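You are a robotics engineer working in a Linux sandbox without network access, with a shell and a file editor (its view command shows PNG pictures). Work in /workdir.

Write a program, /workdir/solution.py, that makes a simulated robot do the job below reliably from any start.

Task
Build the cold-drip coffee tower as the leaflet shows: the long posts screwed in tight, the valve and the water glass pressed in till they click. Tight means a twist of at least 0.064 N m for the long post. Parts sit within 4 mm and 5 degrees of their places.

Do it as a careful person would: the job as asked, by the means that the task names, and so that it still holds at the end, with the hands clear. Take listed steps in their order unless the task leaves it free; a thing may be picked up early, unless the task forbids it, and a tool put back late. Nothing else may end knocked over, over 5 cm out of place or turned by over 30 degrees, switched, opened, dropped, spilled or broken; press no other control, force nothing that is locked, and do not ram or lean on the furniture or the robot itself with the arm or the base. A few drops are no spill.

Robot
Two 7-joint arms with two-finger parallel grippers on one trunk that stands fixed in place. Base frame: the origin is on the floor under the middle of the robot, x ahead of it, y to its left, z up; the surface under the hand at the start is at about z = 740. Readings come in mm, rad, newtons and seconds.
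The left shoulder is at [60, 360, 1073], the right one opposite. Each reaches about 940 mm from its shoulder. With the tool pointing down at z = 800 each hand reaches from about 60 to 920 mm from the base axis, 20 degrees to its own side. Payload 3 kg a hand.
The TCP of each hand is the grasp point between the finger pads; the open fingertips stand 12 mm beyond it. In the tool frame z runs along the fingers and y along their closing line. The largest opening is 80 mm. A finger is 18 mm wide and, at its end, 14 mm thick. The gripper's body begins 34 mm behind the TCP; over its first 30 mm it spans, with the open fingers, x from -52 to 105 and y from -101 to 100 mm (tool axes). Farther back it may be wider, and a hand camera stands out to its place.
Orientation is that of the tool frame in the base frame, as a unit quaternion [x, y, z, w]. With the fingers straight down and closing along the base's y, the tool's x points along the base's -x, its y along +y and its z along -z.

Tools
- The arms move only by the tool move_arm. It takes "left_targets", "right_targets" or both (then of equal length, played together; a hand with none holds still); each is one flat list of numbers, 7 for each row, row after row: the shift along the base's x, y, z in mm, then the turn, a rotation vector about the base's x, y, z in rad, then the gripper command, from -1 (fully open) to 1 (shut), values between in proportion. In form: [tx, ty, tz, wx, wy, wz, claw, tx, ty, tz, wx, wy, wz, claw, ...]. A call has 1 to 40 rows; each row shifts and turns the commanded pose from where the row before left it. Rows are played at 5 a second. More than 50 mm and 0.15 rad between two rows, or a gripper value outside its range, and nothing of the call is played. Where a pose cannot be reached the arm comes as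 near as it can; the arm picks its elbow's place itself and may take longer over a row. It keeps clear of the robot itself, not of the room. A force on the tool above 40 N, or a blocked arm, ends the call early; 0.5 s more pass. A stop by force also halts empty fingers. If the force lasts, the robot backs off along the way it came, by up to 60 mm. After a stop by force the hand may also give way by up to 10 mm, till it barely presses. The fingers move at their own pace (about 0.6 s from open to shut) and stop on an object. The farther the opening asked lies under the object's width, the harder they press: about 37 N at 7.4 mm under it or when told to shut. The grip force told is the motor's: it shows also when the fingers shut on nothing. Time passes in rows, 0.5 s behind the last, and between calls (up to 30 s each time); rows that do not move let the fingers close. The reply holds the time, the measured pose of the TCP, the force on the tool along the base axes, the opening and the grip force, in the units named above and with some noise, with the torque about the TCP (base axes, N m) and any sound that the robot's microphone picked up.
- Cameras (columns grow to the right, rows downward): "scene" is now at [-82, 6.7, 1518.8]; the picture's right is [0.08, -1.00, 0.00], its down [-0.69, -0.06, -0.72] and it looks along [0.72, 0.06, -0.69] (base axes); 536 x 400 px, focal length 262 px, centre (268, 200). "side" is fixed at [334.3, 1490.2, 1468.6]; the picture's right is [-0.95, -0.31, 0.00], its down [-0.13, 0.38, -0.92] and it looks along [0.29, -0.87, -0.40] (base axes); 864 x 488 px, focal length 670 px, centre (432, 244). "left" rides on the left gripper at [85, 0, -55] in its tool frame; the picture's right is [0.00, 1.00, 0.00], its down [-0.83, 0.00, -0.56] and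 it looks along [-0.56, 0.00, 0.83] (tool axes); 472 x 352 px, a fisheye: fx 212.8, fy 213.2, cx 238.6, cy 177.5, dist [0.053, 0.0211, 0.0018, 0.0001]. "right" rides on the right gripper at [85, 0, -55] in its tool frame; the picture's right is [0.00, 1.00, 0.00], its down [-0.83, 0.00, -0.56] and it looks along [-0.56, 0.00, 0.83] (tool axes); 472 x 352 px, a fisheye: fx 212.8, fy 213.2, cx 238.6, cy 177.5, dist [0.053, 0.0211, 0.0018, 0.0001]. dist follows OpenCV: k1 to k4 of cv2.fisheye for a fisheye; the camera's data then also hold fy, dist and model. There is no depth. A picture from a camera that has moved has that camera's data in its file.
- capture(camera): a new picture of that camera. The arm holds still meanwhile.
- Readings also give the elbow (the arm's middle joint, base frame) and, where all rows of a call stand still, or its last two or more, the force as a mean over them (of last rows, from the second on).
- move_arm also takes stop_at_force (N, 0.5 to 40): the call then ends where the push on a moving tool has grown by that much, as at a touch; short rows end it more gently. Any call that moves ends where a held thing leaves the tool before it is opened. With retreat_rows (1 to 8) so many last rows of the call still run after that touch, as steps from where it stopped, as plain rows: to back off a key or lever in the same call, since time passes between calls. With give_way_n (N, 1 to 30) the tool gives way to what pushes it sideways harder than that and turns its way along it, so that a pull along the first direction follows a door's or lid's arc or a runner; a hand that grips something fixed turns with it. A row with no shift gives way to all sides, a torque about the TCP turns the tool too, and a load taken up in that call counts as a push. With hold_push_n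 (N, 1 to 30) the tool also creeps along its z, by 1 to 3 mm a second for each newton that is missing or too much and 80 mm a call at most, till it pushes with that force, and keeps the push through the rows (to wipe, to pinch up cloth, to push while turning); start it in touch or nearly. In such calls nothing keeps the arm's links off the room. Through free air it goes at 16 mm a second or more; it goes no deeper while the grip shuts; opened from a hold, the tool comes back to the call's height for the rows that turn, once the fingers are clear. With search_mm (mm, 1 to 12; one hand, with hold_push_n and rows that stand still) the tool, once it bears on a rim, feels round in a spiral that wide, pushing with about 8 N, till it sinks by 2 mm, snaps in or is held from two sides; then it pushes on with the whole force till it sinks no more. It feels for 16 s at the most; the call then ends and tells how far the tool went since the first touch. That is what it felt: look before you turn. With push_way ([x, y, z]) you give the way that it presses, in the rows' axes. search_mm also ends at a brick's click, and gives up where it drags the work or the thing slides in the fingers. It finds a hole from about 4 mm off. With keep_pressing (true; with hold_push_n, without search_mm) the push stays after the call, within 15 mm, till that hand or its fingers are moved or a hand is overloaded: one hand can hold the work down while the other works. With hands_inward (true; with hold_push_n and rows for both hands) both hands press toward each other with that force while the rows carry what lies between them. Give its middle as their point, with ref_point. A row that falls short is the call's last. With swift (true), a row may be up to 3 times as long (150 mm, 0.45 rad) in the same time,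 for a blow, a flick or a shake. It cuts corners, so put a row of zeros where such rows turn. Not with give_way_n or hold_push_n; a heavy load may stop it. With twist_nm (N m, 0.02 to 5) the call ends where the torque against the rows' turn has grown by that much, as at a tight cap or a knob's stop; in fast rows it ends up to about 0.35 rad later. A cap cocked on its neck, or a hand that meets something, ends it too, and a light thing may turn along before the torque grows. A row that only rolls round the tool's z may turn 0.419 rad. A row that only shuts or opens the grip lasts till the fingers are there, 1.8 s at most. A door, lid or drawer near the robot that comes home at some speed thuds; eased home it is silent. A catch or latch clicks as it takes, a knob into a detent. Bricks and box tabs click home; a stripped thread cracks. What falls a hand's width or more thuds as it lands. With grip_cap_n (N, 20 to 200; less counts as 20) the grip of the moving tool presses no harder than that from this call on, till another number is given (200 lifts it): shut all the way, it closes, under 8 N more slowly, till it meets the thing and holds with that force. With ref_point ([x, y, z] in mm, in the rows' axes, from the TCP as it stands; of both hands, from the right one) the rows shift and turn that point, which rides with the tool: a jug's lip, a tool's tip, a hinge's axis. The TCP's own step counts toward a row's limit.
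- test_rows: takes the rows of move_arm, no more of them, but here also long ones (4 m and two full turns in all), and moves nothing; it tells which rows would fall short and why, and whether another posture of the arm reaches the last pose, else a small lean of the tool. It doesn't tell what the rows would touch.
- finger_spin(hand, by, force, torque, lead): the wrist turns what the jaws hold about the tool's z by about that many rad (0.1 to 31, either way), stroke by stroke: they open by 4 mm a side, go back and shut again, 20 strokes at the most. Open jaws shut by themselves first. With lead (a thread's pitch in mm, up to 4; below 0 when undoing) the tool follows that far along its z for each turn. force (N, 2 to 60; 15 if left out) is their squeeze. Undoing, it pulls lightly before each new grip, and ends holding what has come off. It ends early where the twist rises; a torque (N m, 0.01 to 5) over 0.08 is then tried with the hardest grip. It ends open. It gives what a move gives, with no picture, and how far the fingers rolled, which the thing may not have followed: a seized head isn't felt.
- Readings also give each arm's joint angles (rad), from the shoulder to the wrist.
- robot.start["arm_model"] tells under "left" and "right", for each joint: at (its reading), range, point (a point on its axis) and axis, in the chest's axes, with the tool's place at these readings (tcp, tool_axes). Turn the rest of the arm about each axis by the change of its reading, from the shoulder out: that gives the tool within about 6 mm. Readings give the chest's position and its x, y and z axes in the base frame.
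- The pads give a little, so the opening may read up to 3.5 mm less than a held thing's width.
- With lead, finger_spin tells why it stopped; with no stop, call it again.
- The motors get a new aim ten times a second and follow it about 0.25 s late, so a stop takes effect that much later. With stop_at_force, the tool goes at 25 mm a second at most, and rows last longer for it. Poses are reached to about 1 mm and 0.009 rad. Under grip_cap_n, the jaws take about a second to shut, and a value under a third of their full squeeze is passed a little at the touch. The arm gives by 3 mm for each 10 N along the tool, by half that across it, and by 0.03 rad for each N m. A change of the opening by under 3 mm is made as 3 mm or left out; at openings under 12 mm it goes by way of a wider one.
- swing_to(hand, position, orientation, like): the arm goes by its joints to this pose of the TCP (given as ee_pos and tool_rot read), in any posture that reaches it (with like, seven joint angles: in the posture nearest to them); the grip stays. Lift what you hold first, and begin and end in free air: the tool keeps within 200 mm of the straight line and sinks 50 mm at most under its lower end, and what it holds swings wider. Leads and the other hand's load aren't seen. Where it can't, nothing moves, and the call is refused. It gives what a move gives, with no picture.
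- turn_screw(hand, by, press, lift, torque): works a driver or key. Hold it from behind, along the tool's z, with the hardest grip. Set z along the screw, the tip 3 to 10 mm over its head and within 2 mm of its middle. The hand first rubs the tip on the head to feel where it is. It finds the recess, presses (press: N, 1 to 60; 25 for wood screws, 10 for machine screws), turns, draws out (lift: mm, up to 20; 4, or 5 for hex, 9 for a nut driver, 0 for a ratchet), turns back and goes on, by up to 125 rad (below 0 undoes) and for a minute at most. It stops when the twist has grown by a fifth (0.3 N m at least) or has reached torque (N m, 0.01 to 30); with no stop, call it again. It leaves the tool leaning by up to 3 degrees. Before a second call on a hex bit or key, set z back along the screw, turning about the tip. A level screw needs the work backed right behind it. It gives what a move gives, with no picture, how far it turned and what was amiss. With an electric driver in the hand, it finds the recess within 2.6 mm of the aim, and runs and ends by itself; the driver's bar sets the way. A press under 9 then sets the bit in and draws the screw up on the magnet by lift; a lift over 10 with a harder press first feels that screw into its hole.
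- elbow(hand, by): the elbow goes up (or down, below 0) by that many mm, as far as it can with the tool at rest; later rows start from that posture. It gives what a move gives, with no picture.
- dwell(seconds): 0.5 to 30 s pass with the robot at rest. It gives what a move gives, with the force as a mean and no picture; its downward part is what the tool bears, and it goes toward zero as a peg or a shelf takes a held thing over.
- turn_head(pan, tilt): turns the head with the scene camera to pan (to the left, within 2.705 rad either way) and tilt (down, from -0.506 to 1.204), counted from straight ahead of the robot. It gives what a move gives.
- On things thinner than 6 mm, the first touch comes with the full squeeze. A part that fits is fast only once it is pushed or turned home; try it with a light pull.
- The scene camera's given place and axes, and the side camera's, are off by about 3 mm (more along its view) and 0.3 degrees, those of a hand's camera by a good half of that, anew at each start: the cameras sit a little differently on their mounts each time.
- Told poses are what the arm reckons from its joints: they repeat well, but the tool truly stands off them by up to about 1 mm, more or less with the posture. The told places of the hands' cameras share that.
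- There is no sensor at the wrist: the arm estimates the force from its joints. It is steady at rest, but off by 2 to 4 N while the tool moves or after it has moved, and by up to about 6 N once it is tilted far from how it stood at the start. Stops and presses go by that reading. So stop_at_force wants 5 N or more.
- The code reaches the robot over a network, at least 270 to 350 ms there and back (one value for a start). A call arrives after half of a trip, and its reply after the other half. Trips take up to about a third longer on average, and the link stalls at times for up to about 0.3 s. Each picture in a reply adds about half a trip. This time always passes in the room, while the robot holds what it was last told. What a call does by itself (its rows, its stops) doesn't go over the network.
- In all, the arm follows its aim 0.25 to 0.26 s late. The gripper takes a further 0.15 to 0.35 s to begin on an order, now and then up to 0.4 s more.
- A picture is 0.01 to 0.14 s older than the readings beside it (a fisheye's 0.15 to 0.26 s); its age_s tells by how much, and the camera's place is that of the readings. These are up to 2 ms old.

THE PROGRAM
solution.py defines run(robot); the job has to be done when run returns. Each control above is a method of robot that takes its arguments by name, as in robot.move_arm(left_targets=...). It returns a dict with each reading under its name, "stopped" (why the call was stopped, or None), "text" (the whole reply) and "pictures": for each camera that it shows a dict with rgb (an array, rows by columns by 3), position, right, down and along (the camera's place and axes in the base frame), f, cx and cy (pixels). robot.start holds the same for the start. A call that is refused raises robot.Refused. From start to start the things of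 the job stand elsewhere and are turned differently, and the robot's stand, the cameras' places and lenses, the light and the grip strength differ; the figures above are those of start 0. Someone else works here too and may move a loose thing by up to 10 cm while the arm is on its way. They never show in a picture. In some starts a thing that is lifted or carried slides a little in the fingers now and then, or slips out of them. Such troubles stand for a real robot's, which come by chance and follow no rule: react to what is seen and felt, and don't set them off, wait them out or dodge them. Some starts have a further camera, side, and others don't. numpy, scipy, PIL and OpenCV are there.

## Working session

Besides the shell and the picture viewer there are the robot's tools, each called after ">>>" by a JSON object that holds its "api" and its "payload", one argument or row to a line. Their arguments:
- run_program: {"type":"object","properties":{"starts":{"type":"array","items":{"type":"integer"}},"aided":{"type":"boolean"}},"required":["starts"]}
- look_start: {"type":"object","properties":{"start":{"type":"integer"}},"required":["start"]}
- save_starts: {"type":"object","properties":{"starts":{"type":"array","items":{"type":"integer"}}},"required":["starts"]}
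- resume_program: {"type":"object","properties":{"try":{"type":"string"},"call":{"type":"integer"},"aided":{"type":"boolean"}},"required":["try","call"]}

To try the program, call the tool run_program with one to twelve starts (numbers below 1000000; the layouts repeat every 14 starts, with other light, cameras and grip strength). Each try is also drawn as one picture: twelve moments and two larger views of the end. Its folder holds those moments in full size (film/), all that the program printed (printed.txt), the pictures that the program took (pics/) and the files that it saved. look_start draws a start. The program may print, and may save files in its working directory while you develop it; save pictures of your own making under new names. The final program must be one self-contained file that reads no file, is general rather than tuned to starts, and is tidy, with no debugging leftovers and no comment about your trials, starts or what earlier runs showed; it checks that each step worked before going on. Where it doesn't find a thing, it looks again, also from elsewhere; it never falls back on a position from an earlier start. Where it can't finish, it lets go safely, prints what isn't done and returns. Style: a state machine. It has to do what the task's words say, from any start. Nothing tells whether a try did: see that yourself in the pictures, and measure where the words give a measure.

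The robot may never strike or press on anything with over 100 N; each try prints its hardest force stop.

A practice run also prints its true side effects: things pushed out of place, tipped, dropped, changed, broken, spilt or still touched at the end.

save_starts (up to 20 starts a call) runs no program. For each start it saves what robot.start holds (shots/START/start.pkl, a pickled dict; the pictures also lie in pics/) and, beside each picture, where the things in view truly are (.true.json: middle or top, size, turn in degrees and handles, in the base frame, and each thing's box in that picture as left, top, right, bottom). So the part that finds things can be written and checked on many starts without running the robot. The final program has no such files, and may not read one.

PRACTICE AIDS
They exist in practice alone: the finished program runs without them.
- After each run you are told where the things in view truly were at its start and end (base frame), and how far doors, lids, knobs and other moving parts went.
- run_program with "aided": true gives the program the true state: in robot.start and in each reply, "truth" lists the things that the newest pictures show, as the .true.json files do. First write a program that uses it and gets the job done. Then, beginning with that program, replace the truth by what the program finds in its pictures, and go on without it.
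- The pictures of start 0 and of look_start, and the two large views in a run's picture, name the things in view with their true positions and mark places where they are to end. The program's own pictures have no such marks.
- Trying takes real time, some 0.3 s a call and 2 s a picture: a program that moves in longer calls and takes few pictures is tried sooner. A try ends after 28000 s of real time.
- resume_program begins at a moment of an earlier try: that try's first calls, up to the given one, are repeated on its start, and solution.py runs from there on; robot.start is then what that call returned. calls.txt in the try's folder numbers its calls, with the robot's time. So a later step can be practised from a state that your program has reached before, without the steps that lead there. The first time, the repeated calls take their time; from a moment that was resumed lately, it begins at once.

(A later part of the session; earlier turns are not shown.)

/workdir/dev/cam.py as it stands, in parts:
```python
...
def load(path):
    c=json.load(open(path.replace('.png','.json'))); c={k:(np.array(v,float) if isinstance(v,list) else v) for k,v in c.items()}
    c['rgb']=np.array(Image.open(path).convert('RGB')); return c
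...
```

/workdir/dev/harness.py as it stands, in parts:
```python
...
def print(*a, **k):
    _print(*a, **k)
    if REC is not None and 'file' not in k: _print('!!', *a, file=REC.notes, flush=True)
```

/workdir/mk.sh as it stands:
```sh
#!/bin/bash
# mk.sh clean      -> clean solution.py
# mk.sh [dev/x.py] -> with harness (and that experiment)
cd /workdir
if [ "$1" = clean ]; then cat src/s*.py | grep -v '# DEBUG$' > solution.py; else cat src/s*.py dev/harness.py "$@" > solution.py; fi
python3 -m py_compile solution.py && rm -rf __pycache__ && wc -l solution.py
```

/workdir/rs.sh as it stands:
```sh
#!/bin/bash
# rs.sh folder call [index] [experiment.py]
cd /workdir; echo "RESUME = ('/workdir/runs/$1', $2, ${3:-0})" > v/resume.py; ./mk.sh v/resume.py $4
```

```bash
cd /workdir && cat src/s7_hand.py; cat dev/harness.py; cat dev/x_until.py; cat dev/x_drop.py; grep -c OK v/o1 v/o2; grep -c BAD v/o1 v/o2
```

```text
# -------------------------------------------------------------------------------------------------- hands

class Trouble(Exception):
    """A step didn't go as planned."""


def between(a, b, shares):
    """Poses at these shares of the straight way from a to b."""
    shares = np.asarray(shares, float)[..., None]
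    return frame(a[:3, 3] + shares * (b - a)[:3, 3], spin(shares * rotvec(b[:3, :3] @ a[:3, :3].T)) @ a[:3, :3])


def apart(a, b):
    """The distance and the angle between two poses."""
    return norm((b - a)[:3, 3]), norm(rotvec(b[:3, :3] @ a[:3, :3].T))


def line(a, b, step):
    """Poses on the straight way from a to b, a row apart."""
    distance, angle = apart(a, b)
    return between(a, b, span(0, 1, 1 / max(distance / step, angle / min(0.14, step / 60), 1))[1:])


class Hand:
    """One arm with its gripper and camera. `T` is the tool's measured pose and `aim` the one it was last sent to.
    `load` is the held part, posed in the tool's frame. `tried` are the tool's poses that were made for in this step."""

    def __init__(self, robot, side):
        start = robot.start
        self.robot, self.side, self.claw, self.load, self.heard, self.tried = robot, side, -1.0, None, '', []
        self.arm = Arm(start['arm_model'][side], frame(start['chest position'], np.array(start['chest axes']).T))
        self.call('dwell', seconds=0.5)
        self.eye = Eye(self.picture(), self.T)

    @property
    def held(self):
        """The load, posed in the room."""
        return self.load.at(self.T @ self.load.T)

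    def call(self, control, **arguments):
        try:
            reply = getattr(self.robot, control)(**arguments)
        except self.robot.Refused as refusal:
            raise Trouble(f'{control} was refused: {refusal}') from None
        turned = Rotation.from_quat(reply[f'{self.side}_tool_rot']).as_matrix()
        self.T = self.aim = frame(reply[f'{self.side}_ee_pos'], turned)
        self.q, self.gap = np.array(reply[f'{self.side}_joint angles']), reply[f'{self.side}_finger_gap']
        self.heard += str(reply.get('heard') or '')
        return reply

    def picture(self):
        return self.robot.capture(camera=self.side)['pictures'][self.side]

    def look(self):
        view = View(self.picture(), self.eye, self.gap)
        self.T = view.tool
        return view

    def near(self, T, distance):
        return np.all(np.array(apart(self.T, T)) < [distance, distance / 100])

    def play(self, poses, rest=1, **options):
        """Leads the tool through these poses, a row each, and rests for some rows. Gives why it stopped early."""
        path = np.concatenate([[self.aim], poses] + [poses[-1:]] * rest)
        turns = rotvec(path[1:, :3, :3] @ path[:-1, :3, :3].swapaxes(1, 2))
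        rows = np.c_[np.diff(path[:, :3, 3], axis=0), turns, np.full(len(turns), self.claw)].round(5)
        for first in range(0, len(rows), 40):
            targets = {f'{self.side}_targets': rows[first:first + 40].ravel().tolist()}
            stopped = self.call('move_arm', **targets, **options)['stopped']
            if stopped:
                return stopped
        if self.near(path[-1], 2):
            self.aim = between(path[-1], self.T, 0.35)
        return None

    def move(self, T, step=45.0, **options):
        return self.play(line(self.aim, T, step), **options)

    def feel(self, T, step=5):
        """Goes slowly to a pose where nothing should be in the way."""
        if self.move(T, step, stop_at_force=10) and not self.near(T, 2.5):
            raise Trouble(f'the {self.side} hand met something')

    def lower(self, distance, force):
        """Goes slowly down. Gives whether it came to push with that force."""
        return bool(self.move(raised(self.aim, -distance), 1.5, stop_at_force=force))

    def roll(self, angle, step=0.4, pitch=0):
        """Turns the tool about its own axis, going ahead by `pitch` for each full turn. Gives how far it turned."""
        start, angles = self.q[6], span(0, angle, step)[1:]
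        self.play(self.aim @ frame(np.outer(angles * pitch / (2 * np.pi), Z), turn(Z, angles)))
        return self.arm.sense * (self.q[6] - start)

    def roll_room(self):
        """How far the tool can roll back and forth without the last joint nearing its ends."""
        return sorted(self.arm.sense * (np.array([self.arm.low[6] + 0.65, self.arm.high[6] - 0.65]) - self.q[6]))

    def set_gap(self, gap):
        """Sets the fingers' opening for the rows to come."""
        self.claw = float(np.clip(1 - 2 * gap / FULL_GAP, -1, 1))

    def grip(self, gap):
        self.set_gap(gap)
        if self.play(self.aim[None], rest=0):
            self.play(self.aim[None], rest=0)

    def balls(self):
        own = hand_balls(round(max(self.gap, FULL_GAP * (1 - self.claw) / 2)))
        return own if self.load is None else np.r_[own, part_balls(self.load.model, self.load.T)]

    def leg(self, a, b):
        """The tool's poses, a row apart, as the joints go evenly from one posture to another."""
        path = self.arm.forward(joint_line(a, b, 0.005))[0]
        rows = np.cumsum([max(np.divide(apart(*pair), (42, 0.125))) + 1e-6 for pair in pairwise(path)])
        return path[1:][np.searchsorted(rows, span(0, rows[-1], 1)[1:] - 1e-9)]

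    def travel(self, T, things, toll=lambda places: 0, like=None):
        """Goes to a pose on a way that is clear of these things."""
        for attempt in range(3):
            goal, cost = self.arm.postures(T[None], like)
            way = find_way(self.arm, self.q, goal[0], self.balls(), things, toll) if cost[0] < np.inf else None
            if way is None:
                raise Trouble(f'the {self.side} hand finds no way')
            path = np.concatenate([self.leg(a, b) for a, b in pairwise(way)])
            path[-1] = T
            stopped = self.play(path) if attempt < 2 else self.swing(T, goal[0])
            if self.load and self.gap < SHUT_GAP:
                raise Trouble('it has slipped out')
            if self.near(T, 5):
                return
            if 'force' in (stopped or ''):
                break
        raise Trouble(f'the {self.side} hand was stopped on its way: {stopped}')

    def swing(self, T, q):
        return self.call('swing_to', hand=self.side, position=T[:3, 3].tolist(), like=q.tolist(),
                         orientation=Rotation.from_matrix(T[:3, :3]).as_quat().tolist())['stopped']

    def scan(self, point, things):
        """Takes pictures all round from above a point, or from as near to there as the hand can get."""
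        inward = unit((self.arm.shoulder - point) * [1, 1, 0])
        shifts = grid([0, 50, 100, 150, 200], [0, 50, 100, 150, 200, 260]) @ [Z, inward]
        stations = frame(point * [1, 1, 0] + (TABLE_Z + 220) * Z + shifts[np.argsort(norm(shifts, axis=1))], DOWN)
        rolls = span(self.arm.low[6] + 0.5, self.arm.high[6] - 0.5, 0.4)
        for q, cost in zip(*self.arm.postures(stations)):
            q = np.c_[np.tile(q[:6], (len(rolls), 1)), rolls[::1 if self.q[6] < rolls.mean() else -1]]
            poses = self.arm.forward(q)[0]
            if cost < 1 and min(room_at(poses, self.balls(), things).min(), clearance(self.arm.balls(q), things)[0]) > 22:
                self.travel(poses[0], things, like=q[0])
                views = [self.look()]
                for k in range(1, len(poses) - 3, 4):
                    self.roll(self.arm.sense * (q[k + 3, 6] - q[k - 1, 6]))
                    views.append(self.look())
                return views
        return []

    def park(self, things):
        home = frame(self.arm.shoulder + [380, 190 * self.arm.outward, -50], DOWN)
        if norm(self.T[:3, 3] - home[:3, 3]) > 20:
            self.travel(home, things)




# ---- dev harness (never part of the final file)
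import pickle as _pk, time as _tm, traceback as _tb
np.set_printoptions(suppress=True, precision=2, linewidth=200)
REC = None
def note(*a):
    out = ['%.2f' % x if isinstance(x, (float, np.floating)) else str(x).replace('  ', ' ').replace('[ ', '[') for x in a]
    if REC is None: return print(*out)
    print(('%d %.0fs' % (REC.n, REC.time)) if a[0] == '==' else '    ', *out, file=REC.notes, flush=True)
def describe(h):
    if h.cost == np.inf: return 'NONE'
    G = inv(h.part) @ h.tool
    return '%s c%.1f tilt%.0f phi%.0f h%.0f' % (h.hand.side[0], h.cost, np.degrees(angle_between(h.tool[:3, 2], -Z)), np.degrees(np.arctan2(G[2, 0], -G[2, 2])), (G @ [0, 0, 3.5, 1])[2])
TN = {'base': 'tower base', 'flask': 'coffee flask', 'valve': 'drip valve', 'lid': 'walnut lid'}
def check_truth(w, name=None):
    if REC is None: return
    REC.dump(w)
    tt = REC.truth['things'] if isinstance(REC.truth, dict) and REC.truth else REC.truth
    out = []
    for n in ([name, 'base'] if name else PARTS):
        c = [t for t in tt if t['name'] == TN.get(n, n.rstrip(' 123'))]
        if c and n in w.things:
            t = min(c, key=lambda t: norm(w[n].middle - t['centre'])); e = t['centre'] - w[n].middle
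            if name or norm(e) > 3: out.append('%s %s %d' % (n, e.round(1), t['tilt']))
    if out: note('TRUTH', *out)
def against_truth(thing):
    if REC is None or not REC.truth: return ''
    tt = REC.truth['things'] if isinstance(REC.truth, dict) else REC.truth
    c = [t for t in tt if t['name'] == TN.get(thing.name, thing.name.rstrip(' 123'))]
    if not c: return ''
    t = min(c, key=lambda t: norm(thing.middle - t['centre'])); e = t['centre'] - thing.middle; d = t['tilt'] - np.degrees(angle_between(thing.axis, Z))
    yaw = (t['yaw'] + {'top shelf': 150}.get(thing.name, 90) - np.degrees(np.arctan2(thing.T[1, 0], thing.T[0, 0])) + 60) % 120 - 60 if thing.name in DISCS else 0
    return 'WRONG %s tilt %.0f yaw %.1f' % (e.round(1), d, yaw) if norm(e) > 3 or abs(d) > 3 or abs(yaw) > 1.3 else ''
def _named():
    return {k: v for k, v in globals().items() if isinstance(v, Model) or (isinstance(v, type) and v.__module__ == Model.__module__)}
class _P(_pk.Pickler):
    def persistent_id(s, o):
        if isinstance(o, Recorder): return 'REC'
        if isinstance(o, (Model, type)): return s.names.get(id(o))
class _U(_pk.Unpickler):
    def persistent_load(s, k): return REC if k == 'REC' else globals()[k]
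def save_state(job, state):
    note('==', state.__name__, job.name)
    keep = [(h.eye, h.eye.hands, h.eye.rays, h.eye.rim) for h in job.hands]
    for e, *_ in keep: e.hands, e.rays, e.rim = {}, None, None
    with open('states.pkl', 'ab') as f:
        p = _P(f); p.names = {id(v): k for k, v in _named().items()}; p.dump((REC.n, state.__name__, job))
    for e, a, b, c in keep: e.hands, e.rays, e.rim = a, b, c
def load_states(folder):
    out = []
    with open(folder + '/states.pkl', 'rb') as f:
        while True:
            try: out.append(_U(f).load())
            except EOFError: return out
def revive(job):
    for h in job.hands:
        e = h.eye
        if hasattr(h, 'arm') and not hasattr(h.arm, 'bulge'):
            a = h.arm; a.outward = np.sign(a.shoulder[1]); a.bulge = a.outward * np.sign(np.cross(a.wrist - a.tool[:3, 3], a.tool[:3, 2]) @ a.axis[5]); h.tried = []
        xy = (grid(np.arange(e.shape[0]), np.arange(e.shape[1]))[:, ::-1] * 2 + 0.5 - e.centre) / e.focal
        angles = np.linspace(0, 1.6, 200); angle = np.interp(norm(xy, axis=1), e.bend(angles), angles)
        e.rays = np.c_[unit(xy) * np.sin(angle)[:, None], np.cos(angle)]; e.rim = angle > 1.06
    return job
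RESUME = None
def resume(robot):
    if RESUME is None: return False
    folder, call = RESUME[:2]
    n, name, job = [s for s in load_states(folder) if s[0] == call][RESUME[2] if len(RESUME) > 2 else 0]
    REC.n = call; revive(job)
    if 'experiment' in globals(): experiment(job)
    else: job.run(getattr(job, name))
    return True
class Recorder:
    def __init__(s, robot):
        global REC
        REC = s
        s._r, s.start, s.Refused, s.f, s.n, s.time, s.truth = robot, robot.start, robot.Refused, open('log.pkl', 'wb'), 0, 0, {}
        s.notes = open('notes.txt', 'w')
        s.keep('start', {}, robot.start)
    def dump(s, w):
        with open('worlds.pkl', 'ab') as f: _pk.dump((s.n, {n: t.T for n, t in list(w.things.items()) + ([('table', w.table)] if w.table else [])}, list(w.built)), f)
    def keep(s, name, k, r):
        _pk.dump((name, k, r), s.f); s.f.flush()
        if isinstance(r, dict):
            s.time = r.get('time', s.time); s.last = r
            if r.get('truth'): s.truth = r['truth']
    def __getattr__(s, name):
        def f(**k):
            try: r = getattr(s._r, name)(**k)
            except s.Refused as e:
                note('REFUSED', name, str(e)); raise
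            s.n += 1; s.keep(name, k, r)
            if r.get('stopped'): note('[%d] %s: %s' % (s.n, name, r['stopped'][:110]))
            for key in r:
                if 'sound' in key or 'hear' in key: note('[%d] %s: %s' % (s.n, key, r[key]))
            return r
        return f
_print = print
def print(*a, **k):
    _print(*a, **k)
    if REC is not None and 'file' not in k: _print('!!', *a, file=REC.notes, flush=True)
def experiment(job):
    class Stop(Exception): pass
    lift = Job.lift
    def done(self):
        lift(self); raise Stop
    done.__name__ = 'lift'; Job.lift = done
    try: job.run(job.choose)
    except Stop: print('lifted')


# ---- stress test: opens the fingers on the way now and then
_travel, _play, _drop = Hand.travel, Hand.play, {'done': Counter(), 'armed': False, 'rng': None}
def _travel2(self, T, things, toll=lambda places: 0, like=None):
    if _drop['rng'] is None: _drop['rng'] = np.random.default_rng(int(REC.start['pictures']['left']['rgb'].sum()) % 100000)
    name = self.load.name if self.load else None
    if name and not _drop['done'][name]:
        _drop['done'][name] += 1
        _drop['armed'] = _drop['rng'].random() < (0.08 if name in DISCS else 0.15 if 'post' in name else 0.6)
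    try: return _travel(self, T, things, toll, like)
    finally: _drop['armed'] = False
def _play2(self, poses, rest=1, **options):
    if _drop['armed']:
        _drop['armed'] = False
        k = max(1, int(_drop['rng'].uniform(0, 0.75) * len(poses)))
        _play(self, poses[:k], rest=0); note('DROP', self.load.name, self.held.middle, np.degrees(angle_between(self.held.axis, Z)))
        self.grip(min(self.gap + 14, 80)); _play(self, self.aim[None], rest=2); self.grip(0)
        return 'dropped'
    return _play(self, poses, rest, **options)
Hand.travel, Hand.play = _travel2, _play2
v/o1:26
v/o2:29
v/o1:7
v/o2:6
```

```bash
cd /workdir && pkill -f mc6.py; cp -r src v/src_031; ./rs.sh 028_start75 366 0 dev/x_until.py; grep -n -B12 -A12 'force' runs/028_start77/notes.txt | grep -n -i -B10 -A10 '5[0-9] N\|above 40' | head -60
```

```text
2366 solution.py
1-1-4 3s == survey base
2-2-38 55s == draw_base base
3-3-     shift [0. 0. 0.] 0.05
4-4-38 55s == choose base
5-5-     plan flask l c0.6 tilt17 phi0 h64 seat
6-6-38 55s == grasp flask
7-7-     follow 0.70 [-0.47 -1.45 0.66] 0.38
8-8-     follow 0.72 [-0.03 -0.13 -0.41] 0.11
9-9-     [46] move_arm: stopped in row 1 (left hand): the held thing left the tool; the commanded pose is now the measured one
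10:10:     [48] move_arm: stopped in row 1 (left hand): the force on the tool passed its limit at 52 N (the readings are from after the 
11-11-     gap -0.40 [0.18 -0.38 0.44]
12-12-49 105s == lift flask
13-13-     load [0.51 0.23 0.89] 0.63 gap 39.20 WRONG [-0.1 1.2 -4.9] tilt 0 yaw 0.0
14-14-51 107s == carry flask
15-15-     setting l c0.2 tilt0 phi0 h64
16-16-52 111s == insert flask
17-17-     load [-0.32 0.03 0.34] 0.23 gap 38.90 WRONG [-0.1 -0.7 -4.1] tilt 1 yaw 0.0
18-18-     tower 0.73 0 [0.31 -0.33 0.55] [0.02 0.02 0.99] 
19-19-     load [-0.13 0.01 0.43] 0.05 gap 38.90 WRONG [0.2 -0.2 -4.4] tilt 1 yaw 0.0
20-20-     tower 0.76 0 [-0.15 0.08 0.92] [0.07 0.03 -0.12] 
```

>>> {"api": "resume_program", "payload": {
  "try": "runs/028_start75",
  "call": 366,
  "aided": true
}}

```text
start 75: the program ran to its end; ended at 878 s after 27 calls; force stops 0; side effects: wj short post0 is still touched; picture: runs/032_start75/film.png
truly, at the start (base frame, mm): tower base middle [706.0, 3.0, 749.0], turned -67.0 degrees; cup shelf middle [800.0, 376.0, 773.0], turned -89.0 degrees; top shelf middle [805.0, -372.0, 774.0], turned -110.0 degrees; short post middle [750.0, 237.0, 795.0], turned -89.0 degrees; short post middle [805.0, 238.0, 795.0], turned -89.0 degrees; short post middle [860.0, 239.0, 795.0], turned -89.0 degrees; coffee flask middle [697.0, -160.0, 786.0], turned -97.0 degrees; grounds cup middle [687.0, -273.0, 785.0], turned -110.0 degrees; drip screen middle [643.0, -333.0, 767.0], turned -74.0 degrees; walnut lid middle [602.0, 164.0, 754.0], turned -115.0 degrees; long post middle [679.0, 431.0, 819.0], turned -89.0 degrees; long post middle [680.0, 371.0, 819.0], turned -89.0 degrees; long post middle [681.0, 311.0, 819.0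], turned -89.0 degrees; drip valve middle [828.0, -235.0, 762.0], turned 56.0 degrees; water glass middle [897.0, -151.0, 771.0], turned -32.0 degrees; glassware board middle [770.0, -308.0, 769.0], turned -110.0 degrees
truly, at the end (base frame, mm): tower base middle [705.0, 6.0, 749.0], turned -70.0 degrees; cup shelf middle [706.0, 6.0, 881.0], turned -70.0 degrees; top shelf middle [805.0, -372.0, 774.0], turned -110.0 degrees; short post middle [669.0, 154.0, 778.0], turned 133.0 degrees; short post middle [806.0, 238.0, 795.0], turned -89.0 degrees; short post middle [861.0, 239.0, 795.0], turned -89.0 degrees; coffee flask middle [706.0, 6.0, 787.0], turned -116.0 degrees; grounds cup middle [706.0, 6.0, 867.0], turned -105.0 degrees; drip screen middle [707.0, 6.0, 901.0], turned -88.0 degrees; walnut lid middle [602.0, 164.0, 754.0], turned -115.0 degrees; long post middle [694.0, -55.0, 815.0], turned -112.0 degrees; long post middle [658.0, 46.0, 815.0], turned -110.0 degrees; long post middle [764.0, 28.0, 815.0], turned -133.0 degrees; drip valve middle [828.0, -235.0, 762.0], turned 56.0 degrees; water glass middle [897.0, -151.0, 771.0], turned -32.0 degrees; post board middle [761.0, 327.0, 754.0], turned -89.0 degrees
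lifted
```

```bash
cd /workdir && cat runs/032_start75/notes.txt | cut -c1-200; sed -n 1,30p runs/028_start77/notes.txt | cut -c1-220; sed -n 38,52p runs/028_start77/calls.txt | cut -c1-250
```

```text
366 806s == choose short post 1
     plan short post 1 NONE seat
366 806s == nudge short post 1
     follow 0.62 [0.2 -0.8 -0.36] 0.93
     [371] move_arm: stopped in row 8 (left hand): the force on the tool changed by as much as was asked; the commanded pose now li
     nudged [-0.59 0.1  0.6 ] [-14.27  4.61  0. ] [1.3, 0.8, 2.9]
374 843s == search short post 1
     found [[(0.7, 'short post 1', [669, 153, 748])]]
     TRUTH short post 1 [0.3 0.2 0.5] 90 base [-0.7 -0.7 -0. ] 0
382 855s == found short post 1
382 855s == choose short post 1
     plan short post 1 l c6.9 tilt16 phi105 h46 seat
382 855s == grasp short post 1
     follow 0.67 [0.03 0.41 0.13] 0.36
     follow 0.69 [-0.02 0.21 0.03] 0.12
     gap -0.70 [0.61 0.43 0.42]
391 875s == lift short post 1
!! lifted
4 3s == survey base
38 55s == draw_base base
     shift [0. 0. 0.] 0.05
38 55s == choose base
     plan flask l c0.6 tilt17 phi0 h64 seat
38 55s == grasp flask
     follow 0.70 [-0.47 -1.45 0.66] 0.38
     follow 0.72 [-0.03 -0.13 -0.41] 0.11
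     [46] move_arm: stopped in row 1 (left hand): the held thing left the tool; the commanded pose is now the measured one
     [48] move_arm: stopped in row 1 (left hand): the force on the tool passed its limit at 52 N (the readings are from after the 
     gap -0.40 [0.18 -0.38 0.44]
49 105s == lift flask
     load [0.51 0.23 0.89] 0.63 gap 39.20 WRONG [-0.1 1.2 -4.9] tilt 0 yaw 0.0
51 107s == carry flask
     setting l c0.2 tilt0 phi0 h64
52 111s == insert flask
     load [-0.32 0.03 0.34] 0.23 gap 38.90 WRONG [-0.1 -0.7 -4.1] tilt 1 yaw 0.0
     tower 0.73 0 [0.31 -0.33 0.55] [0.02 0.02 0.99] 
     load [-0.13 0.01 0.43] 0.05 gap 38.90 WRONG [0.2 -0.2 -4.4] tilt 1 yaw 0.0
     tower 0.76 0 [-0.15 0.08 0.92] [0.07 0.03 -0.12] 
     [58] move_arm: stopped in row 9 (left hand): the force on the tool changed by as much as was asked; the commanded pose now li
     peck [0. 0.] 0.00 -> [-0.09 0.32 2.87] True
58 120s == press flask
     [59] move_arm: stopped in row 6 (left hand): the force on the tool changed by as much as was asked; the commanded pose now li
     press 2.87
     [61] move_arm: stopped in row 9 (left hand): the force on the tool changed by as much as was asked; the commanded pose now li
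     press 3.07
64 131s == check flask
     tower 0.81 0 [-0.1  0.03 0.59] [0.02 0.04 0.2 ] 
     sits [0.74 0.63 0.54] [-0.88 -1.19 0.6 ] 0.38
38 55.0 s move_arm
39 91.0 s move_arm
40 91.4 s capture
41 94.2 s move_arm
42 94.6 s capture
43 97.0 s move_arm
44 98.8 s move_arm
45 99.2 s capture
46 101.4 s move_arm
47 102.5 s move_arm
48 103.8 s move_arm
49 104.8 s move_arm
50 106.6 s move_arm
51 107.0 s capture
52 111.2 s move_arm
```

```bash
cd /workdir && ./py - <<'EOF'
import pickle, numpy as np
np.set_printoptions(suppress=True, precision=2, linewidth=200)
f=open('/workdir/runs/028_start77/log.pkl','rb'); i=0
while i<54:
    name,k,r=pickle.load(f)
    if i>=42:
        print(i,name, np.array(k.get('left_targets',[])).reshape(-1,7).sum(0) if 'left_targets' in k else k, len(k.get('left_targets',[]))//7)
        if name=='move_arm':
            print('   ',r['left_ee_pos'],r['left_contact_force'],r['left_finger_gap'],r['left_grip_force'],r['stopped'])
        if r.get('truth'):
            tt=r['truth']['things'] if isinstance(r['truth'],dict) else r['truth']
            print('      ',[(t['name'],t['centre'],t['tilt']) for t in tt if 'flask' in t['name']])
    i+=1
EOF
```

```text
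42 capture {'camera': 'left'} 0
       [('coffee flask', [627.0, -137.0, 782.0], 17)]
43 move_arm [  5.8   -1.09 -19.59   0.     0.     0.    -3.24] 6
    [613.3, -135.6, 828.8] [-0.3, -1.1, 1.0] 62.1 0.1 None
       [('coffee flask', [627.0, -137.0, 782.0], 17)]
44 move_arm [  4.2   -0.82 -14.66   0.    -0.     0.    -2.7 ] 5
    [617.5, -136.7, 813.6] [0.7, -1.6, 2.8] 62.1 0.2 None
       [('coffee flask', [627.0, -137.0, 782.0], 17)]
45 capture {'camera': 'left'} 0
       [('coffee flask', [627.0, -137.0, 782.0], 17)]
46 move_arm [ 0.    0.    0.    0.    0.    0.   -0.07] 1
    [617.2, -136.6, 816.7] [0.0, -0.5, 2.2] 41.3 6.5 stopped in row 1 (left hand): the held thing left the tool; the commanded pose is now the measured one
       [('coffee flask', [627.0, -137.0, 782.0], 17)]
47 move_arm [ 0.    0.    0.    0.    0.    0.   -0.07] 1
    [617.2, -136.6, 816.7] [0.1, -0.5, 2.8] 41.3 6.2 None
       [('coffee flask', [627.0, -137.0, 782.0], 17)]
48 move_arm [0. 0. 0. 0. 0. 0. 1.] 1
    [617.0, -136.1, 817.1] [-0.2, -0.6, 1.6] 39.2 45.2 stopped in row 1 (left hand): the force on the tool passed its limit at 52 N (the readings are from after the stop); the commanded pose is now the measured one
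       [('coffee flask', [627.0, -136.0, 782.0], 16)]
49 move_arm [0. 0. 0. 0. 0. 0. 1.] 1
    [616.9, -136.6, 817.1] [-0.5, -0.9, 0.8] 39.2 44.2 None
       [('coffee flask', [627.0, -137.0, 782.0], 16)]
50 move_arm [ 0.  0. 25.  0.  0.  0.  4.] 4
    [617.3, -137.1, 842.3] [0.4, -0.9, -0.9] 39.2 44.4 None
       [('coffee flask', [627.0, -137.0, 807.0], 16)]
51 capture {'camera': 'left'} 0
       [('coffee flask', [627.0, -137.0, 807.0], 16)]
52 move_arm [110.24 211.82  17.78  -0.12   0.26   1.1   11.  ] 11
    [727.7, 75.3, 859.3] [0.3, 0.3, -0.3] 38.9 43.2 None
       [('coffee flask', [728.0, 76.0, 823.0], 1)]
53 capture {'camera': 'left'} 0
       [('coffee flask', [728.0, 75.0, 823.0], 1)]
```

```bash
cd /workdir && grep -l 'roll_nearer' runs/*/notes.txt; grep -c 'aside' runs/02[6-8]*/notes.txt; for s in 69 70 71 72 73 74 75 76 77 78; do echo -n "$s:$((s%14)) "; done; echo; ./mk.sh
```

```text
runs/021_start7/notes.txt
runs/022_start35/notes.txt
runs/027_start63/notes.txt
runs/028_start77/notes.txt
runs/026_start38/notes.txt:0
runs/027_start56/notes.txt:0
runs/027_start57/notes.txt:0
runs/027_start58/notes.txt:0
runs/027_start59/notes.txt:0
runs/027_start60/notes.txt:0
runs/027_start61/notes.txt:0
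runs/027_start62/notes.txt:0
runs/027_start63/notes.txt:1
runs/027_start64/notes.txt:0
runs/027_start65/notes.txt:0
runs/027_start66/notes.txt:0
runs/027_start68/notes.txt:1
runs/028_start69/notes.txt:0
runs/028_start70/notes.txt:1
runs/028_start71/notes.txt:0
runs/028_start72/notes.txt:0
runs/028_start73/notes.txt:0
runs/028_start74/notes.txt:0
runs/028_start75/notes.txt:0
runs/028_start76/notes.txt:0
runs/028_start77/notes.txt:1
runs/028_start78/notes.txt:0
69:13 70:0 71:1 72:2 73:3 74:4 75:5 76:6 77:7 78:8 
2357 solution.py
```

```bash
cd /workdir && cat src/s0_base.py src/s1_shapes.py src/s2_scene.py
```

```text
"""Builds the cold-drip coffee tower.

The hand cameras find the parts by fitting models of them to the pictures. A planner picks a grip that
suits both where a part lies and where it goes, and lays the part down in between if there is none.
A state machine takes the leaflet's steps in turn and checks each before the next. Units: mm, rad, N.
"""
import math
from collections import Counter
from contextlib import suppress
from functools import cache, cached_property
from itertools import combinations, pairwise, product
from operator import itemgetter
from typing import NamedTuple

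import cv2
import numpy as np
from numpy.linalg import inv, norm
from scipy.ndimage import distance_transform_edt, grey_dilation
from scipy.sparse.csgraph import dijkstra
from scipy.spatial.transform import Rotation

# ---------------------------------------------------------------------------------------------- geometry

X, Y, Z = np.eye(3)


def unit(v):
    v = np.asarray(v, float)
    return v / np.maximum(norm(v, axis=-1, keepdims=True), 1e-12)


def mul(R, v):
    return (R @ np.asarray(v, float)[..., None])[..., 0]


def turn(axis, angle):
    """Rotation matrices about one unit axis, for an array of angles."""
    k = np.array([[0, -axis[2], axis[1]], [axis[2], 0, -axis[0]], [-axis[1], axis[0], 0]])
    angle = np.asarray(angle, float)[..., None, None]
    return np.eye(3) + np.sin(angle) * k + (1 - np.cos(angle)) * (k @ k)


def spin(rotvec):
    return Rotation.from_rotvec(rotvec).as_matrix()


def rotvec(R):
    return Rotation.from_matrix(R).as_rotvec()


def frame(p=(0, 0, 0), R=np.eye(3)):
    """4 x 4 poses from places and rotation matrices."""
    p, R = np.asarray(p, float), np.asarray(R, float)
    T = np.zeros(np.broadcast_shapes(p.shape[:-1], R.shape[:-2]) + (4, 4))
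    T[..., :3, :3], T[..., :3, 3], T[..., 3, 3] = R, p, 1
    return T


def place(T, points):
    """Points (n, 3) given in the frames T (..., 4, 4), as (..., n, 3)."""
    return np.asarray(points) @ T[..., :3, :3].swapaxes(-1, -2) + T[..., None, :3, 3]


def axes(z, towards=X):
    """Rotation matrices with this z axis and the x axis as near to `towards` as it can be."""
    z = unit(z)
    y = unit(np.cross(z, np.asarray(towards, float) + [0, 1e-5, 2e-5]))
    return np.stack([np.cross(y, z), y, np.broadcast_to(z, y.shape)], -1)


def grid(*ranges):
    return np.stack(np.meshgrid(*ranges, indexing='ij'), -1).reshape(-1, len(ranges))


def span(low, high, step):
    return np.linspace(low, high, max(1, math.ceil(abs(high - low) / step - 1e-9)) + 1)


def angle_between(u, v):
    return np.arccos(np.clip((unit(u) * unit(v)).sum(-1), -1, 1))


def angle_about(axis, u, v):
    """The turn about an axis that takes u towards v."""
    return np.arctan2(np.cross(u, v) @ axis, (u * v).sum(-1) - (u @ axis) * (v @ axis))


# ------------------------------------------------------------------------------------------------ shapes

WOOD, BIRCH, WALNUT, BRASS, GLASS, STEEL, WHITE, BLACK, FLOOR, CLOTH, GROUNDS, HOLE, INK, MIRROR = range(14)
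FAMILY = np.array([WOOD, BIRCH, WALNUT, BRASS, GLASS, GLASS, GLASS, BLACK, FLOOR, CLOTH, BLACK, BLACK, GLASS, GLASS])


class Round:
    """A solid of revolution about z. Its profile runs outward, up and inward through corners
    (radius, height, material of the face that follows). `lines` are thin rings drawn round it."""
    CELL, MARGIN = 0.5, 30

    def __init__(self, *profile, lines=()):
        self.a, self.lines = np.array(profile, float)[:, :2], lines
        self.b = np.roll(self.a, -1, 0)
        self.material = np.array([corner[2] for corner in profile])
        self.normal = unit((self.b - self.a)[:, ::-1] * [1, -1])
        self.faces = np.flatnonzero(self.a[:, 0] + self.b[:, 0] > 0)
        self.low, self.high = np.array([0, self.a[:, 1].min() - self.MARGIN]), self.a.max(0) + self.MARGIN

    @cached_property
    def table(self):
        """Signed distance and nearest material over a grid of radius and height."""
        ranges = [np.arange(low, high + self.CELL, self.CELL) for low, high in zip(self.low, self.high)]
        q = grid(*ranges)[:, None] + 1e-4
        a, d = self.a[self.faces], (self.b - self.a)[self.faces]
        t = np.clip(((q - a) * d).sum(-1) / (d * d).sum(-1), 0, 1)
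        gap = norm(q - a - t[..., None] * d, axis=-1)
        t = (q[..., 1] - a[:, 1]) / (d[:, 1] + 1e-9)
        inside = ((t > 0) & (t < 1) & (a[:, 0] + t * d[:, 0] > q[..., 0])).sum(1) % 2
        size = [len(r) for r in ranges]
        return (gap.min(1) * (1 - 2 * inside)).reshape(size), self.material[self.faces][gap.argmin(1)].reshape(size)

    def probe(self, P):
        """Signed distance and nearest material at the points P."""
        r, z = np.hypot(P[..., 0], P[..., 1]), P[..., 2]
        near_r, near_z = np.minimum(r, self.high[0]), np.clip(z, self.low[1], self.high[1])
        cell = (near_r / self.CELL + 0.5).astype(int), ((near_z - self.low[1]) / self.CELL + 0.5).astype(int)
        return self.table[0][cell] + np.hypot(r - near_r, z - near_z), self.table[1][cell]

    def surface(self, step):
        rings = []
        for a, b in zip(self.a[self.faces], self.b[self.faces]):
            for t in span(0, 1, step / norm(b - a))[:-1]:
                r, z = a + t * (b - a)
                angle = span(0, 2 * np.pi, min(step / max(r, 0.1), 1))[:-1]
                rings.append(np.c_[r * np.cos(angle), r * np.sin(angle), np.full(len(angle), z)])
        return np.concatenate(rings)

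    def edges(self, eye, step):
        """Outlines and borders of materials seen from eye, as rows of point, tangent, outward way, material."""
        rows, aside, bearing = [], math.hypot(eye[0], eye[1]), math.atan2(eye[1], eye[0])

        def radial(angle, r, z):
            return np.stack(np.broadcast_arrays(r * np.cos(angle), r * np.sin(angle), z), -1)

        for i in self.faces:
            (r, z), (nr, nz), along = self.a[i], self.normal[i], self.b[i] - self.a[i]
            if r > 0:
                angle = bearing + span(0, 2 * np.pi, min(step / r, 0.5))[:-1]
                P, before, after = radial(angle, r, z), radial(angle, *self.normal[i - 1]), radial(angle, nr, nz)
                sees_before, sees_after = (((eye - P) * n).sum(1) > 0 for n in (before, after))
                convex = self.normal[i - 1] @ along < -1e-6
                outline = (sees_before != sees_after) & convex
                border = sees_before & sees_after & (self.material[i - 1] != self.material[i])
                way = np.where(outline[:, None], before + after, radial(angle, *along))
                material = np.where(sees_before, self.material[i - 1], self.material[i])
                rows.append(np.c_[P, radial(angle + np.pi / 2, 1, 0), way, material][outline | border])
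            cos = (nr * r - nz * (eye[2] - z)) / (nr * aside) if nr > 0.01 and aside > 0 else 2
            if abs(cos) < 1:
                count = max(1, round(norm(along) / step))
                t = (np.arange(count) + 0.5) / count
                for angle in bearing + math.acos(cos) * np.array([-1, 1]):
                    same = np.r_[radial(angle, *along), radial(angle, nr, nz), self.material[i]]
                    rows.append(np.c_[radial(angle, r + t * along[0], z + t * along[1]), np.tile(same, (count, 1))])
        for r, z in self.lines:
            angle = bearing + span(-1, 1, 2 * step / r) * (aside > 2 * r)
            rows.append(np.c_[radial(angle, r, z), radial(angle + np.pi / 2, 1, 0), np.tile([*Z, INK], (len(angle), 1))])
        return np.concatenate(rows)


class Block:
    """A box between two corners. Only the rim of its top face is looked for."""

    def __init__(self, low, high, material=BLACK):
        self.low, self.high, self.material = np.array(low, float), np.array(high, float), material

    def probe(self, P):
        q = np.abs(P - (self.low + self.high) / 2) - (self.high - self.low) / 2
        return norm(np.maximum(q, 0), axis=-1) + np.minimum(q.max(-1), 0), np.full(q.shape[:-1], self.material)

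    def surface(self, step):
        ranges = [span(low, high, step) for low, high in zip(self.low, self.high)]
        return np.concatenate([grid(*[r[[0, -1]] if i == k else r for i, r in enumerate(ranges)]) for k in range(3)])

    def edges(self, eye, step):
        (x0, y0, _), (x1, y1, z) = self.low, self.high
        corners, rows = np.array([[x0, y0, z], [x1, y0, z], [x1, y1, z], [x0, y1, z]]), []
        for a, b in zip(corners, np.roll(corners, -1, 0)):
            t = span(0, 1, 2 * step / norm(b - a))[1:-1, None]
            same = np.r_[b - a, np.cross(unit(b - a), Z), self.material]
            rows.append(np.c_[a + t * (b - a), np.tile(same, (len(t), 1))])
        return np.concatenate(rows)


class Model:
    """A rigid body: a main solid and further ones at offsets. Its origin is the middle of its foot."""

    def __init__(self, main, *others):
        self.pieces = [(main, np.zeros(3))] + [(solid, np.array(at, float)) for solid, at in others]
        self.rounds = [piece for piece in self.pieces if isinstance(piece[0], Round)]
        self.skins, self.templates = {}, {}
        points = self.surface(12)
        self.middle = (points.min(0) + points.max(0)) / 2 * (Z if isinstance(main, Round) else 1)
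        self.radius = norm(points - self.middle, axis=1).max()

    def distance(self, P, pieces=None):
        return np.min([solid.probe(P - at)[0] for solid, at in pieces or self.pieces], 0)

    def material(self, P):
        gaps, materials = zip(*(solid.probe(P - at) for solid, at in self.pieces))
        return np.choose(np.argmin(gaps, 0), materials)

    def surface(self, step):
        if step not in self.skins:
            self.skins[step] = np.concatenate([solid.surface(step) + at for solid, at in self.pieces])
        return self.skins[step]

    def edges(self, eye, step):
        """Points, tangents, outward ways and inner materials of the edges that the body doesn't hide itself."""
        rows = np.concatenate([solid.edges(eye - at, step) + np.r_[at, [0] * 7] for solid, at in self.pieces])
        P, tangent = rows[:, :3], unit(rows[:, 3:6])
        back = unit(eye - P)
        out = unit(np.cross(tangent, back))
        out *= np.sign((out * rows[:, 6:9]).sum(1))[:, None]
        ticks = np.geomspace(2.5, min(2 * self.radius, 150), 24)
        gaps = self.distance((P + 0.8 * out * (rows[:, 9:] != INK))[:, None] + ticks[:, None] * back[:, None])
        seen = (gaps.min(1) > -0.3) & (gaps[:, 1:] + gaps[:, :-1] > np.diff(ticks) - 1.5).all(1)
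        return P[seen], tangent[seen], out[seen], rows[seen, 9].astype(int)

    def template(self, degrees):
        """How the main solid looks from this far off its axis, on the side of x: points about the middle
        and their materials, first within the outline and then as many just outside it."""
        if degrees not in self.templates:
            solid, cell, count = self.pieces[0][0], max(self.radius / 28, 1), 90
            view = turn(Y, math.radians(degrees))
            ticks, depths = np.arange(-36, 37) * cell, span(self.radius, -self.radius, 1)
            P = (grid(ticks, ticks, depths) @ view.T).reshape(len(ticks) ** 2, -1, 3)
            gap, material = solid.probe(P + self.middle)
            hit, nearest = gap.min(1) < 0.2, gap.min(1)
            first = np.arange(len(P)), np.where(hit, (gap < 0.2).argmax(1), gap.argmin(1))
            rng = np.random.default_rng(0)
            shown = material[first][hit]
            rarity = np.bincount(shown)[shown] ** -0.4
            inner = rng.choice(np.flatnonzero(hit), count, p=rarity / rarity.sum())
            outer = rng.choice(np.flatnonzero((nearest > cell) & (nearest < 3 * cell + 3)), count)
            chosen, material = np.r_[inner, outer], material[first]
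            material[(material == MIRROR) & ~hit] = STEEL
            self.templates[degrees] = P[first][chosen], material[chosen]
        return self.templates[degrees]


def ring(outer, inner, height, material):
    return Round((inner, 0, material), (outer, 0, material), (outer, height, material), (inner, height, HOLE))


def holder(outer, inner, height):
    return Round((0, -1, WOOD), (outer, -1, WOOD), (outer, height, WOOD), (inner, height, HOLE), (inner, 0.5, HOLE),
                 (0, 0.5, HOLE))


def spot(radius):
    """The dark mouth of a hole."""
    return Round((0, -0.2, HOLE), (radius, -0.2, HOLE), (radius, 0, HOLE), (0, 0, HOLE))


def circle_of_three(z, start=0.0):
    return [np.array([62 * math.cos(a), 62 * math.sin(a), z]) for a in start + np.arange(3) * 2 * np.pi / 3]


def post(stud_radius, stud, metal, length):
    return Model(Round((0, 0, metal), (stud_radius, 0, metal), (stud_radius, stud, BRASS), (7.2, stud, BRASS),
                       (7.2, length - 13.4, BRASS), (3.35, length - 13.4, STEEL), (3.35, length - 3, STEEL),
                       (2.1, length, STEEL), (0, length, STEEL)))


BASE = Model(Round((0, 0, WALNUT), (80, 0, WALNUT), (80, 18.1, WALNUT), (30.2, 18.1, HOLE), (30.2, 11.2, WOOD),
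                   (0, 11.2, WOOD)), *[(spot(4.95), at) for at in circle_of_three(18.1)])
CUP_SHELF = Model(ring(75.7, 26.05, 11.2, WALNUT), *[(spot(3.9), at) for at in circle_of_three(11.2)],
                  *[(ring(9.9, 4.7, 10.6, BRASS), at) for at in circle_of_three(11.2, np.pi / 3)])
TOP_SHELF = Model(Round((8.7, 0, WALNUT), (75.7, 0, WALNUT), (75.7, 11.2, WALNUT), (19, 11.2, BRASS), (19, 24.1, BRASS),
                        (8.7, 24.1, HOLE)), *[(spot(4), at) for at in circle_of_three(11.2)])
LONG_POST, SHORT_POST = post(5, 11.2, STEEL, 136), post(4, 15.8, BRASS, 88)
FLASK = Model(Round((0, 0, GLASS), (26, 0, GLASS), (29, 2.5, GLASS), (29, 28.9, WHITE), (29, 37.5, GLASS),
                    (29, 44.3, GLASS), (19.8, 59, GLASS), (19.8, 72.1, GLASS), (17.1, 72.1, GLASS), (17.1, 59, GLASS),
                    (26.5, 44, GLASS), (26.5, 4, GLASS), (0, 4, GLASS)))
CUP = Model(Round((0, 0, GLASS), (4.1, 0, GLASS), (4.3, 9, GLASS), (25, 20.6, GLASS), (25, 46.1, GLASS),
                  (29.4, 46.1, GLASS), (29.4, 50.1, GLASS), (25, 50.1, GLASS), (25, 66, GLASS), (22.3, 66, GLASS),
                  (22.3, 49.2, GROUNDS), (0, 49.2, GROUNDS)))
SCREEN = Model(Round((0, 0, MIRROR), (18, 0, STEEL), (20.4, 2.6, STEEL), (3, 2.6, STEEL), (3, 21.3, STEEL),
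                     (6.45, 21.3, STEEL), (6.45, 33.3, STEEL), (0, 34, STEEL)))
VALVE = Model(Round((0, 0, STEEL), (1.7, 0, STEEL), (2.5, 10, STEEL), (8.3, 15.5, STEEL), (8.3, 40, BLACK),
                    (14.8, 40, BLACK), (14.8, 55.8, BLACK), (5.8, 55.8, BLACK), (5.8, 44, BLACK), (0, 44, BLACK)))
WATER_GLASS = Model(Round((0, 0, BRASS), (3.7, 0, BRASS), (5.6, 3, BRASS), (5.6, 10.9, GLASS), (24, 19.7, GLASS),
                          (29, 32.4, GLASS), (29, 79, GLASS), (26.5, 79, GLASS), (26.5, 33, GLASS), (22, 22, GLASS),
                          (0, 14, GLASS), lines=[(29, z) for z in (40, 50, 60, 70)]))
LID = Model(Round((0, 0, WALNUT), (23.8, 0, WALNUT), (23.8, 6.7, WALNUT), (29.4, 6.7, WALNUT), (29.4, 11.2, WALNUT),
                  (8, 14.2, BRASS), (8, 29, BRASS), (0, 29, BRASS)))


class Thing:
    """A model at a pose."""

    def __init__(self, name, model, T=None):
        self.name, self.model, self.T = name, model, T

    @cached_property
    def middle(self):
        return place(self.T, [self.model.middle])[0]

    @cached_property
    def top(self):
        return place(self.T, self.model.surface(12))[:, 2].max()

    @property
    def axis(self):
        return self.T[:3, 2]

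    def at(self, T):
        return Thing(self.name, self.model, T)

    def distance(self, P):
        return self.model.distance((P - self.T[:3, 3]) @ self.T[:3, :3])


TABLE_Z = 740.0
TABLE = Model(Block((0, -596, -40), (700, 596, 0), WOOD))
LEAFLET, LEAFLET_LEAN = Model(Block((0, -207, -6), (303, 207, 0), WHITE)), turn(Y, math.radians(-61))
POST_SEATS = {LONG_POST: [(-80, y, 11.5) for y in (-15, 45, 105)], SHORT_POST: [(x, -90, 11.5) for x in (-12, 43, 98)]}
SHELF_SEATS, CUP_SEAT = {CUP_SHELF: (40, 49, 22), TOP_SHELF: (55, -47, 22)}, (-90, 5, 13)


def board(shelf, *holders):
    """A board with two slats, on which a shelf lies at first, and with holders for other parts."""
    slats = [(Block((-30, y - 4, -12), (30, y + 4, 0), WOOD), SHELF_SEATS[shelf]) for y in (-45, 45)]
    return Model(Block((-140, -135, 0), (140, 135, 10), BIRCH), *slats, *holders)


POST_BOARD = board(CUP_SHELF, *[(holder(12, 5.5, 12.5), (x, y, 10)) for x, y, _ in POST_SEATS[LONG_POST]],
                   *[(holder(12, 5, 17.5), (x, y, 10)) for x, y, _ in POST_SEATS[SHORT_POST]])
GLASS_BOARD = board(TOP_SHELF, (holder(33.3, 25.8, 48.2), (*CUP_SEAT[:2], 10)), (holder(15.5, 8.5, 40), (-10, 97, 10)),
                    (holder(12.4, 6.2, 12.7), (85, 90, 10)))

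LONG_POSTS, SHORT_POSTS = ([f'{kind} post {k}' for k in (1, 2, 3)] for kind in ('long', 'short'))
# A long post's thread: its length, its pitch, the turn through which it surely runs free, and the twist when tight.
THREAD, PITCH, FREE_RUN, TIGHT = 5.0, 1.25, 21.5, 0.13


class Step(NamedTuple):
    """A part's seat in the frame of the base, the parts that take it, how deep it goes into them, how far off it
    may be and still go in, and whether it has to be pressed till it clicks."""
    seat: np.ndarray
    supports: list
    depth: float
    play: float
    clicks: bool = False


STEPS = {'flask': Step(frame(11.2 * Z), ['base'], 7, 2),
         **{name: Step(frame(at), ['base'], 11.2, 0.6) for name, at in zip(LONG_POSTS, circle_of_three(6.9))},
         'cup shelf': Step(frame(129.5 * Z), LONG_POSTS, 13.4, 1.3),
         'grounds cup': Step(frame(94.6 * Z), ['cup shelf'], 30, 2),
         'drip screen': Step(frame(143.8 * Z), ['grounds cup'], 17, 1.6),
         **{name: Step(frame(at), ['cup shelf'], 15.8, 0.7)
            for name, at in zip(SHORT_POSTS, circle_of_three(135.5, np.pi / 3))},
         'top shelf': Step(frame(210.2 * Z, turn(Z, np.pi / 3)), SHORT_POSTS, 13.4, 1.3),
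         'valve': Step(frame(194.4 * Z), ['top shelf'], 31, 2, clicks=True),
         'water glass': Step(frame(239.2 * Z), ['valve'], 11, 1.5, clicks=True),
         'lid': Step(frame(311.4 * Z), ['water glass'], 6.7, 2)}
# The slants (degrees) at which a part may be let go on a flat top, and those at which it then comes to rest.
RESTS = {CUP: {80: 80}, VALVE: {75: 75}, WATER_GLASS: {90: 90}, LONG_POST: {90: 90}, SHORT_POST: {90: 90},
         FLASK: {0: 0, 15: 0, 90: 90}, SCREEN: {0: 0, 20: 0, 42: 0, 114: 114}, LID: {0: 0, 20: 0, 42: 0, 140: 140}}

# The hand, in the tool's frame: its widest opening, the one under which it is empty, and its pads' corners in x and z.
FULL_GAP, SHUT_GAP, PAD = 80.0, 1.5, np.array([[-9, -5], [9, 12]])


def hand_blocks(gap):
    blocks = [Block((-21, -102, -112), (21, 102, -34)), Block((-52, -17, -79), (-20, 17, -42))]
    for inner, outer, low, high in ((0, 14, -5, 12), (1, 21, -14, -5), (4, 27, -34, -14)):
        blocks += [Block((-9, gap / 2 + inner, low), (9, gap / 2 + outer, high)),
                   Block((-9, -gap / 2 - outer, low), (9, -gap / 2 - inner, high))]
    return blocks
```

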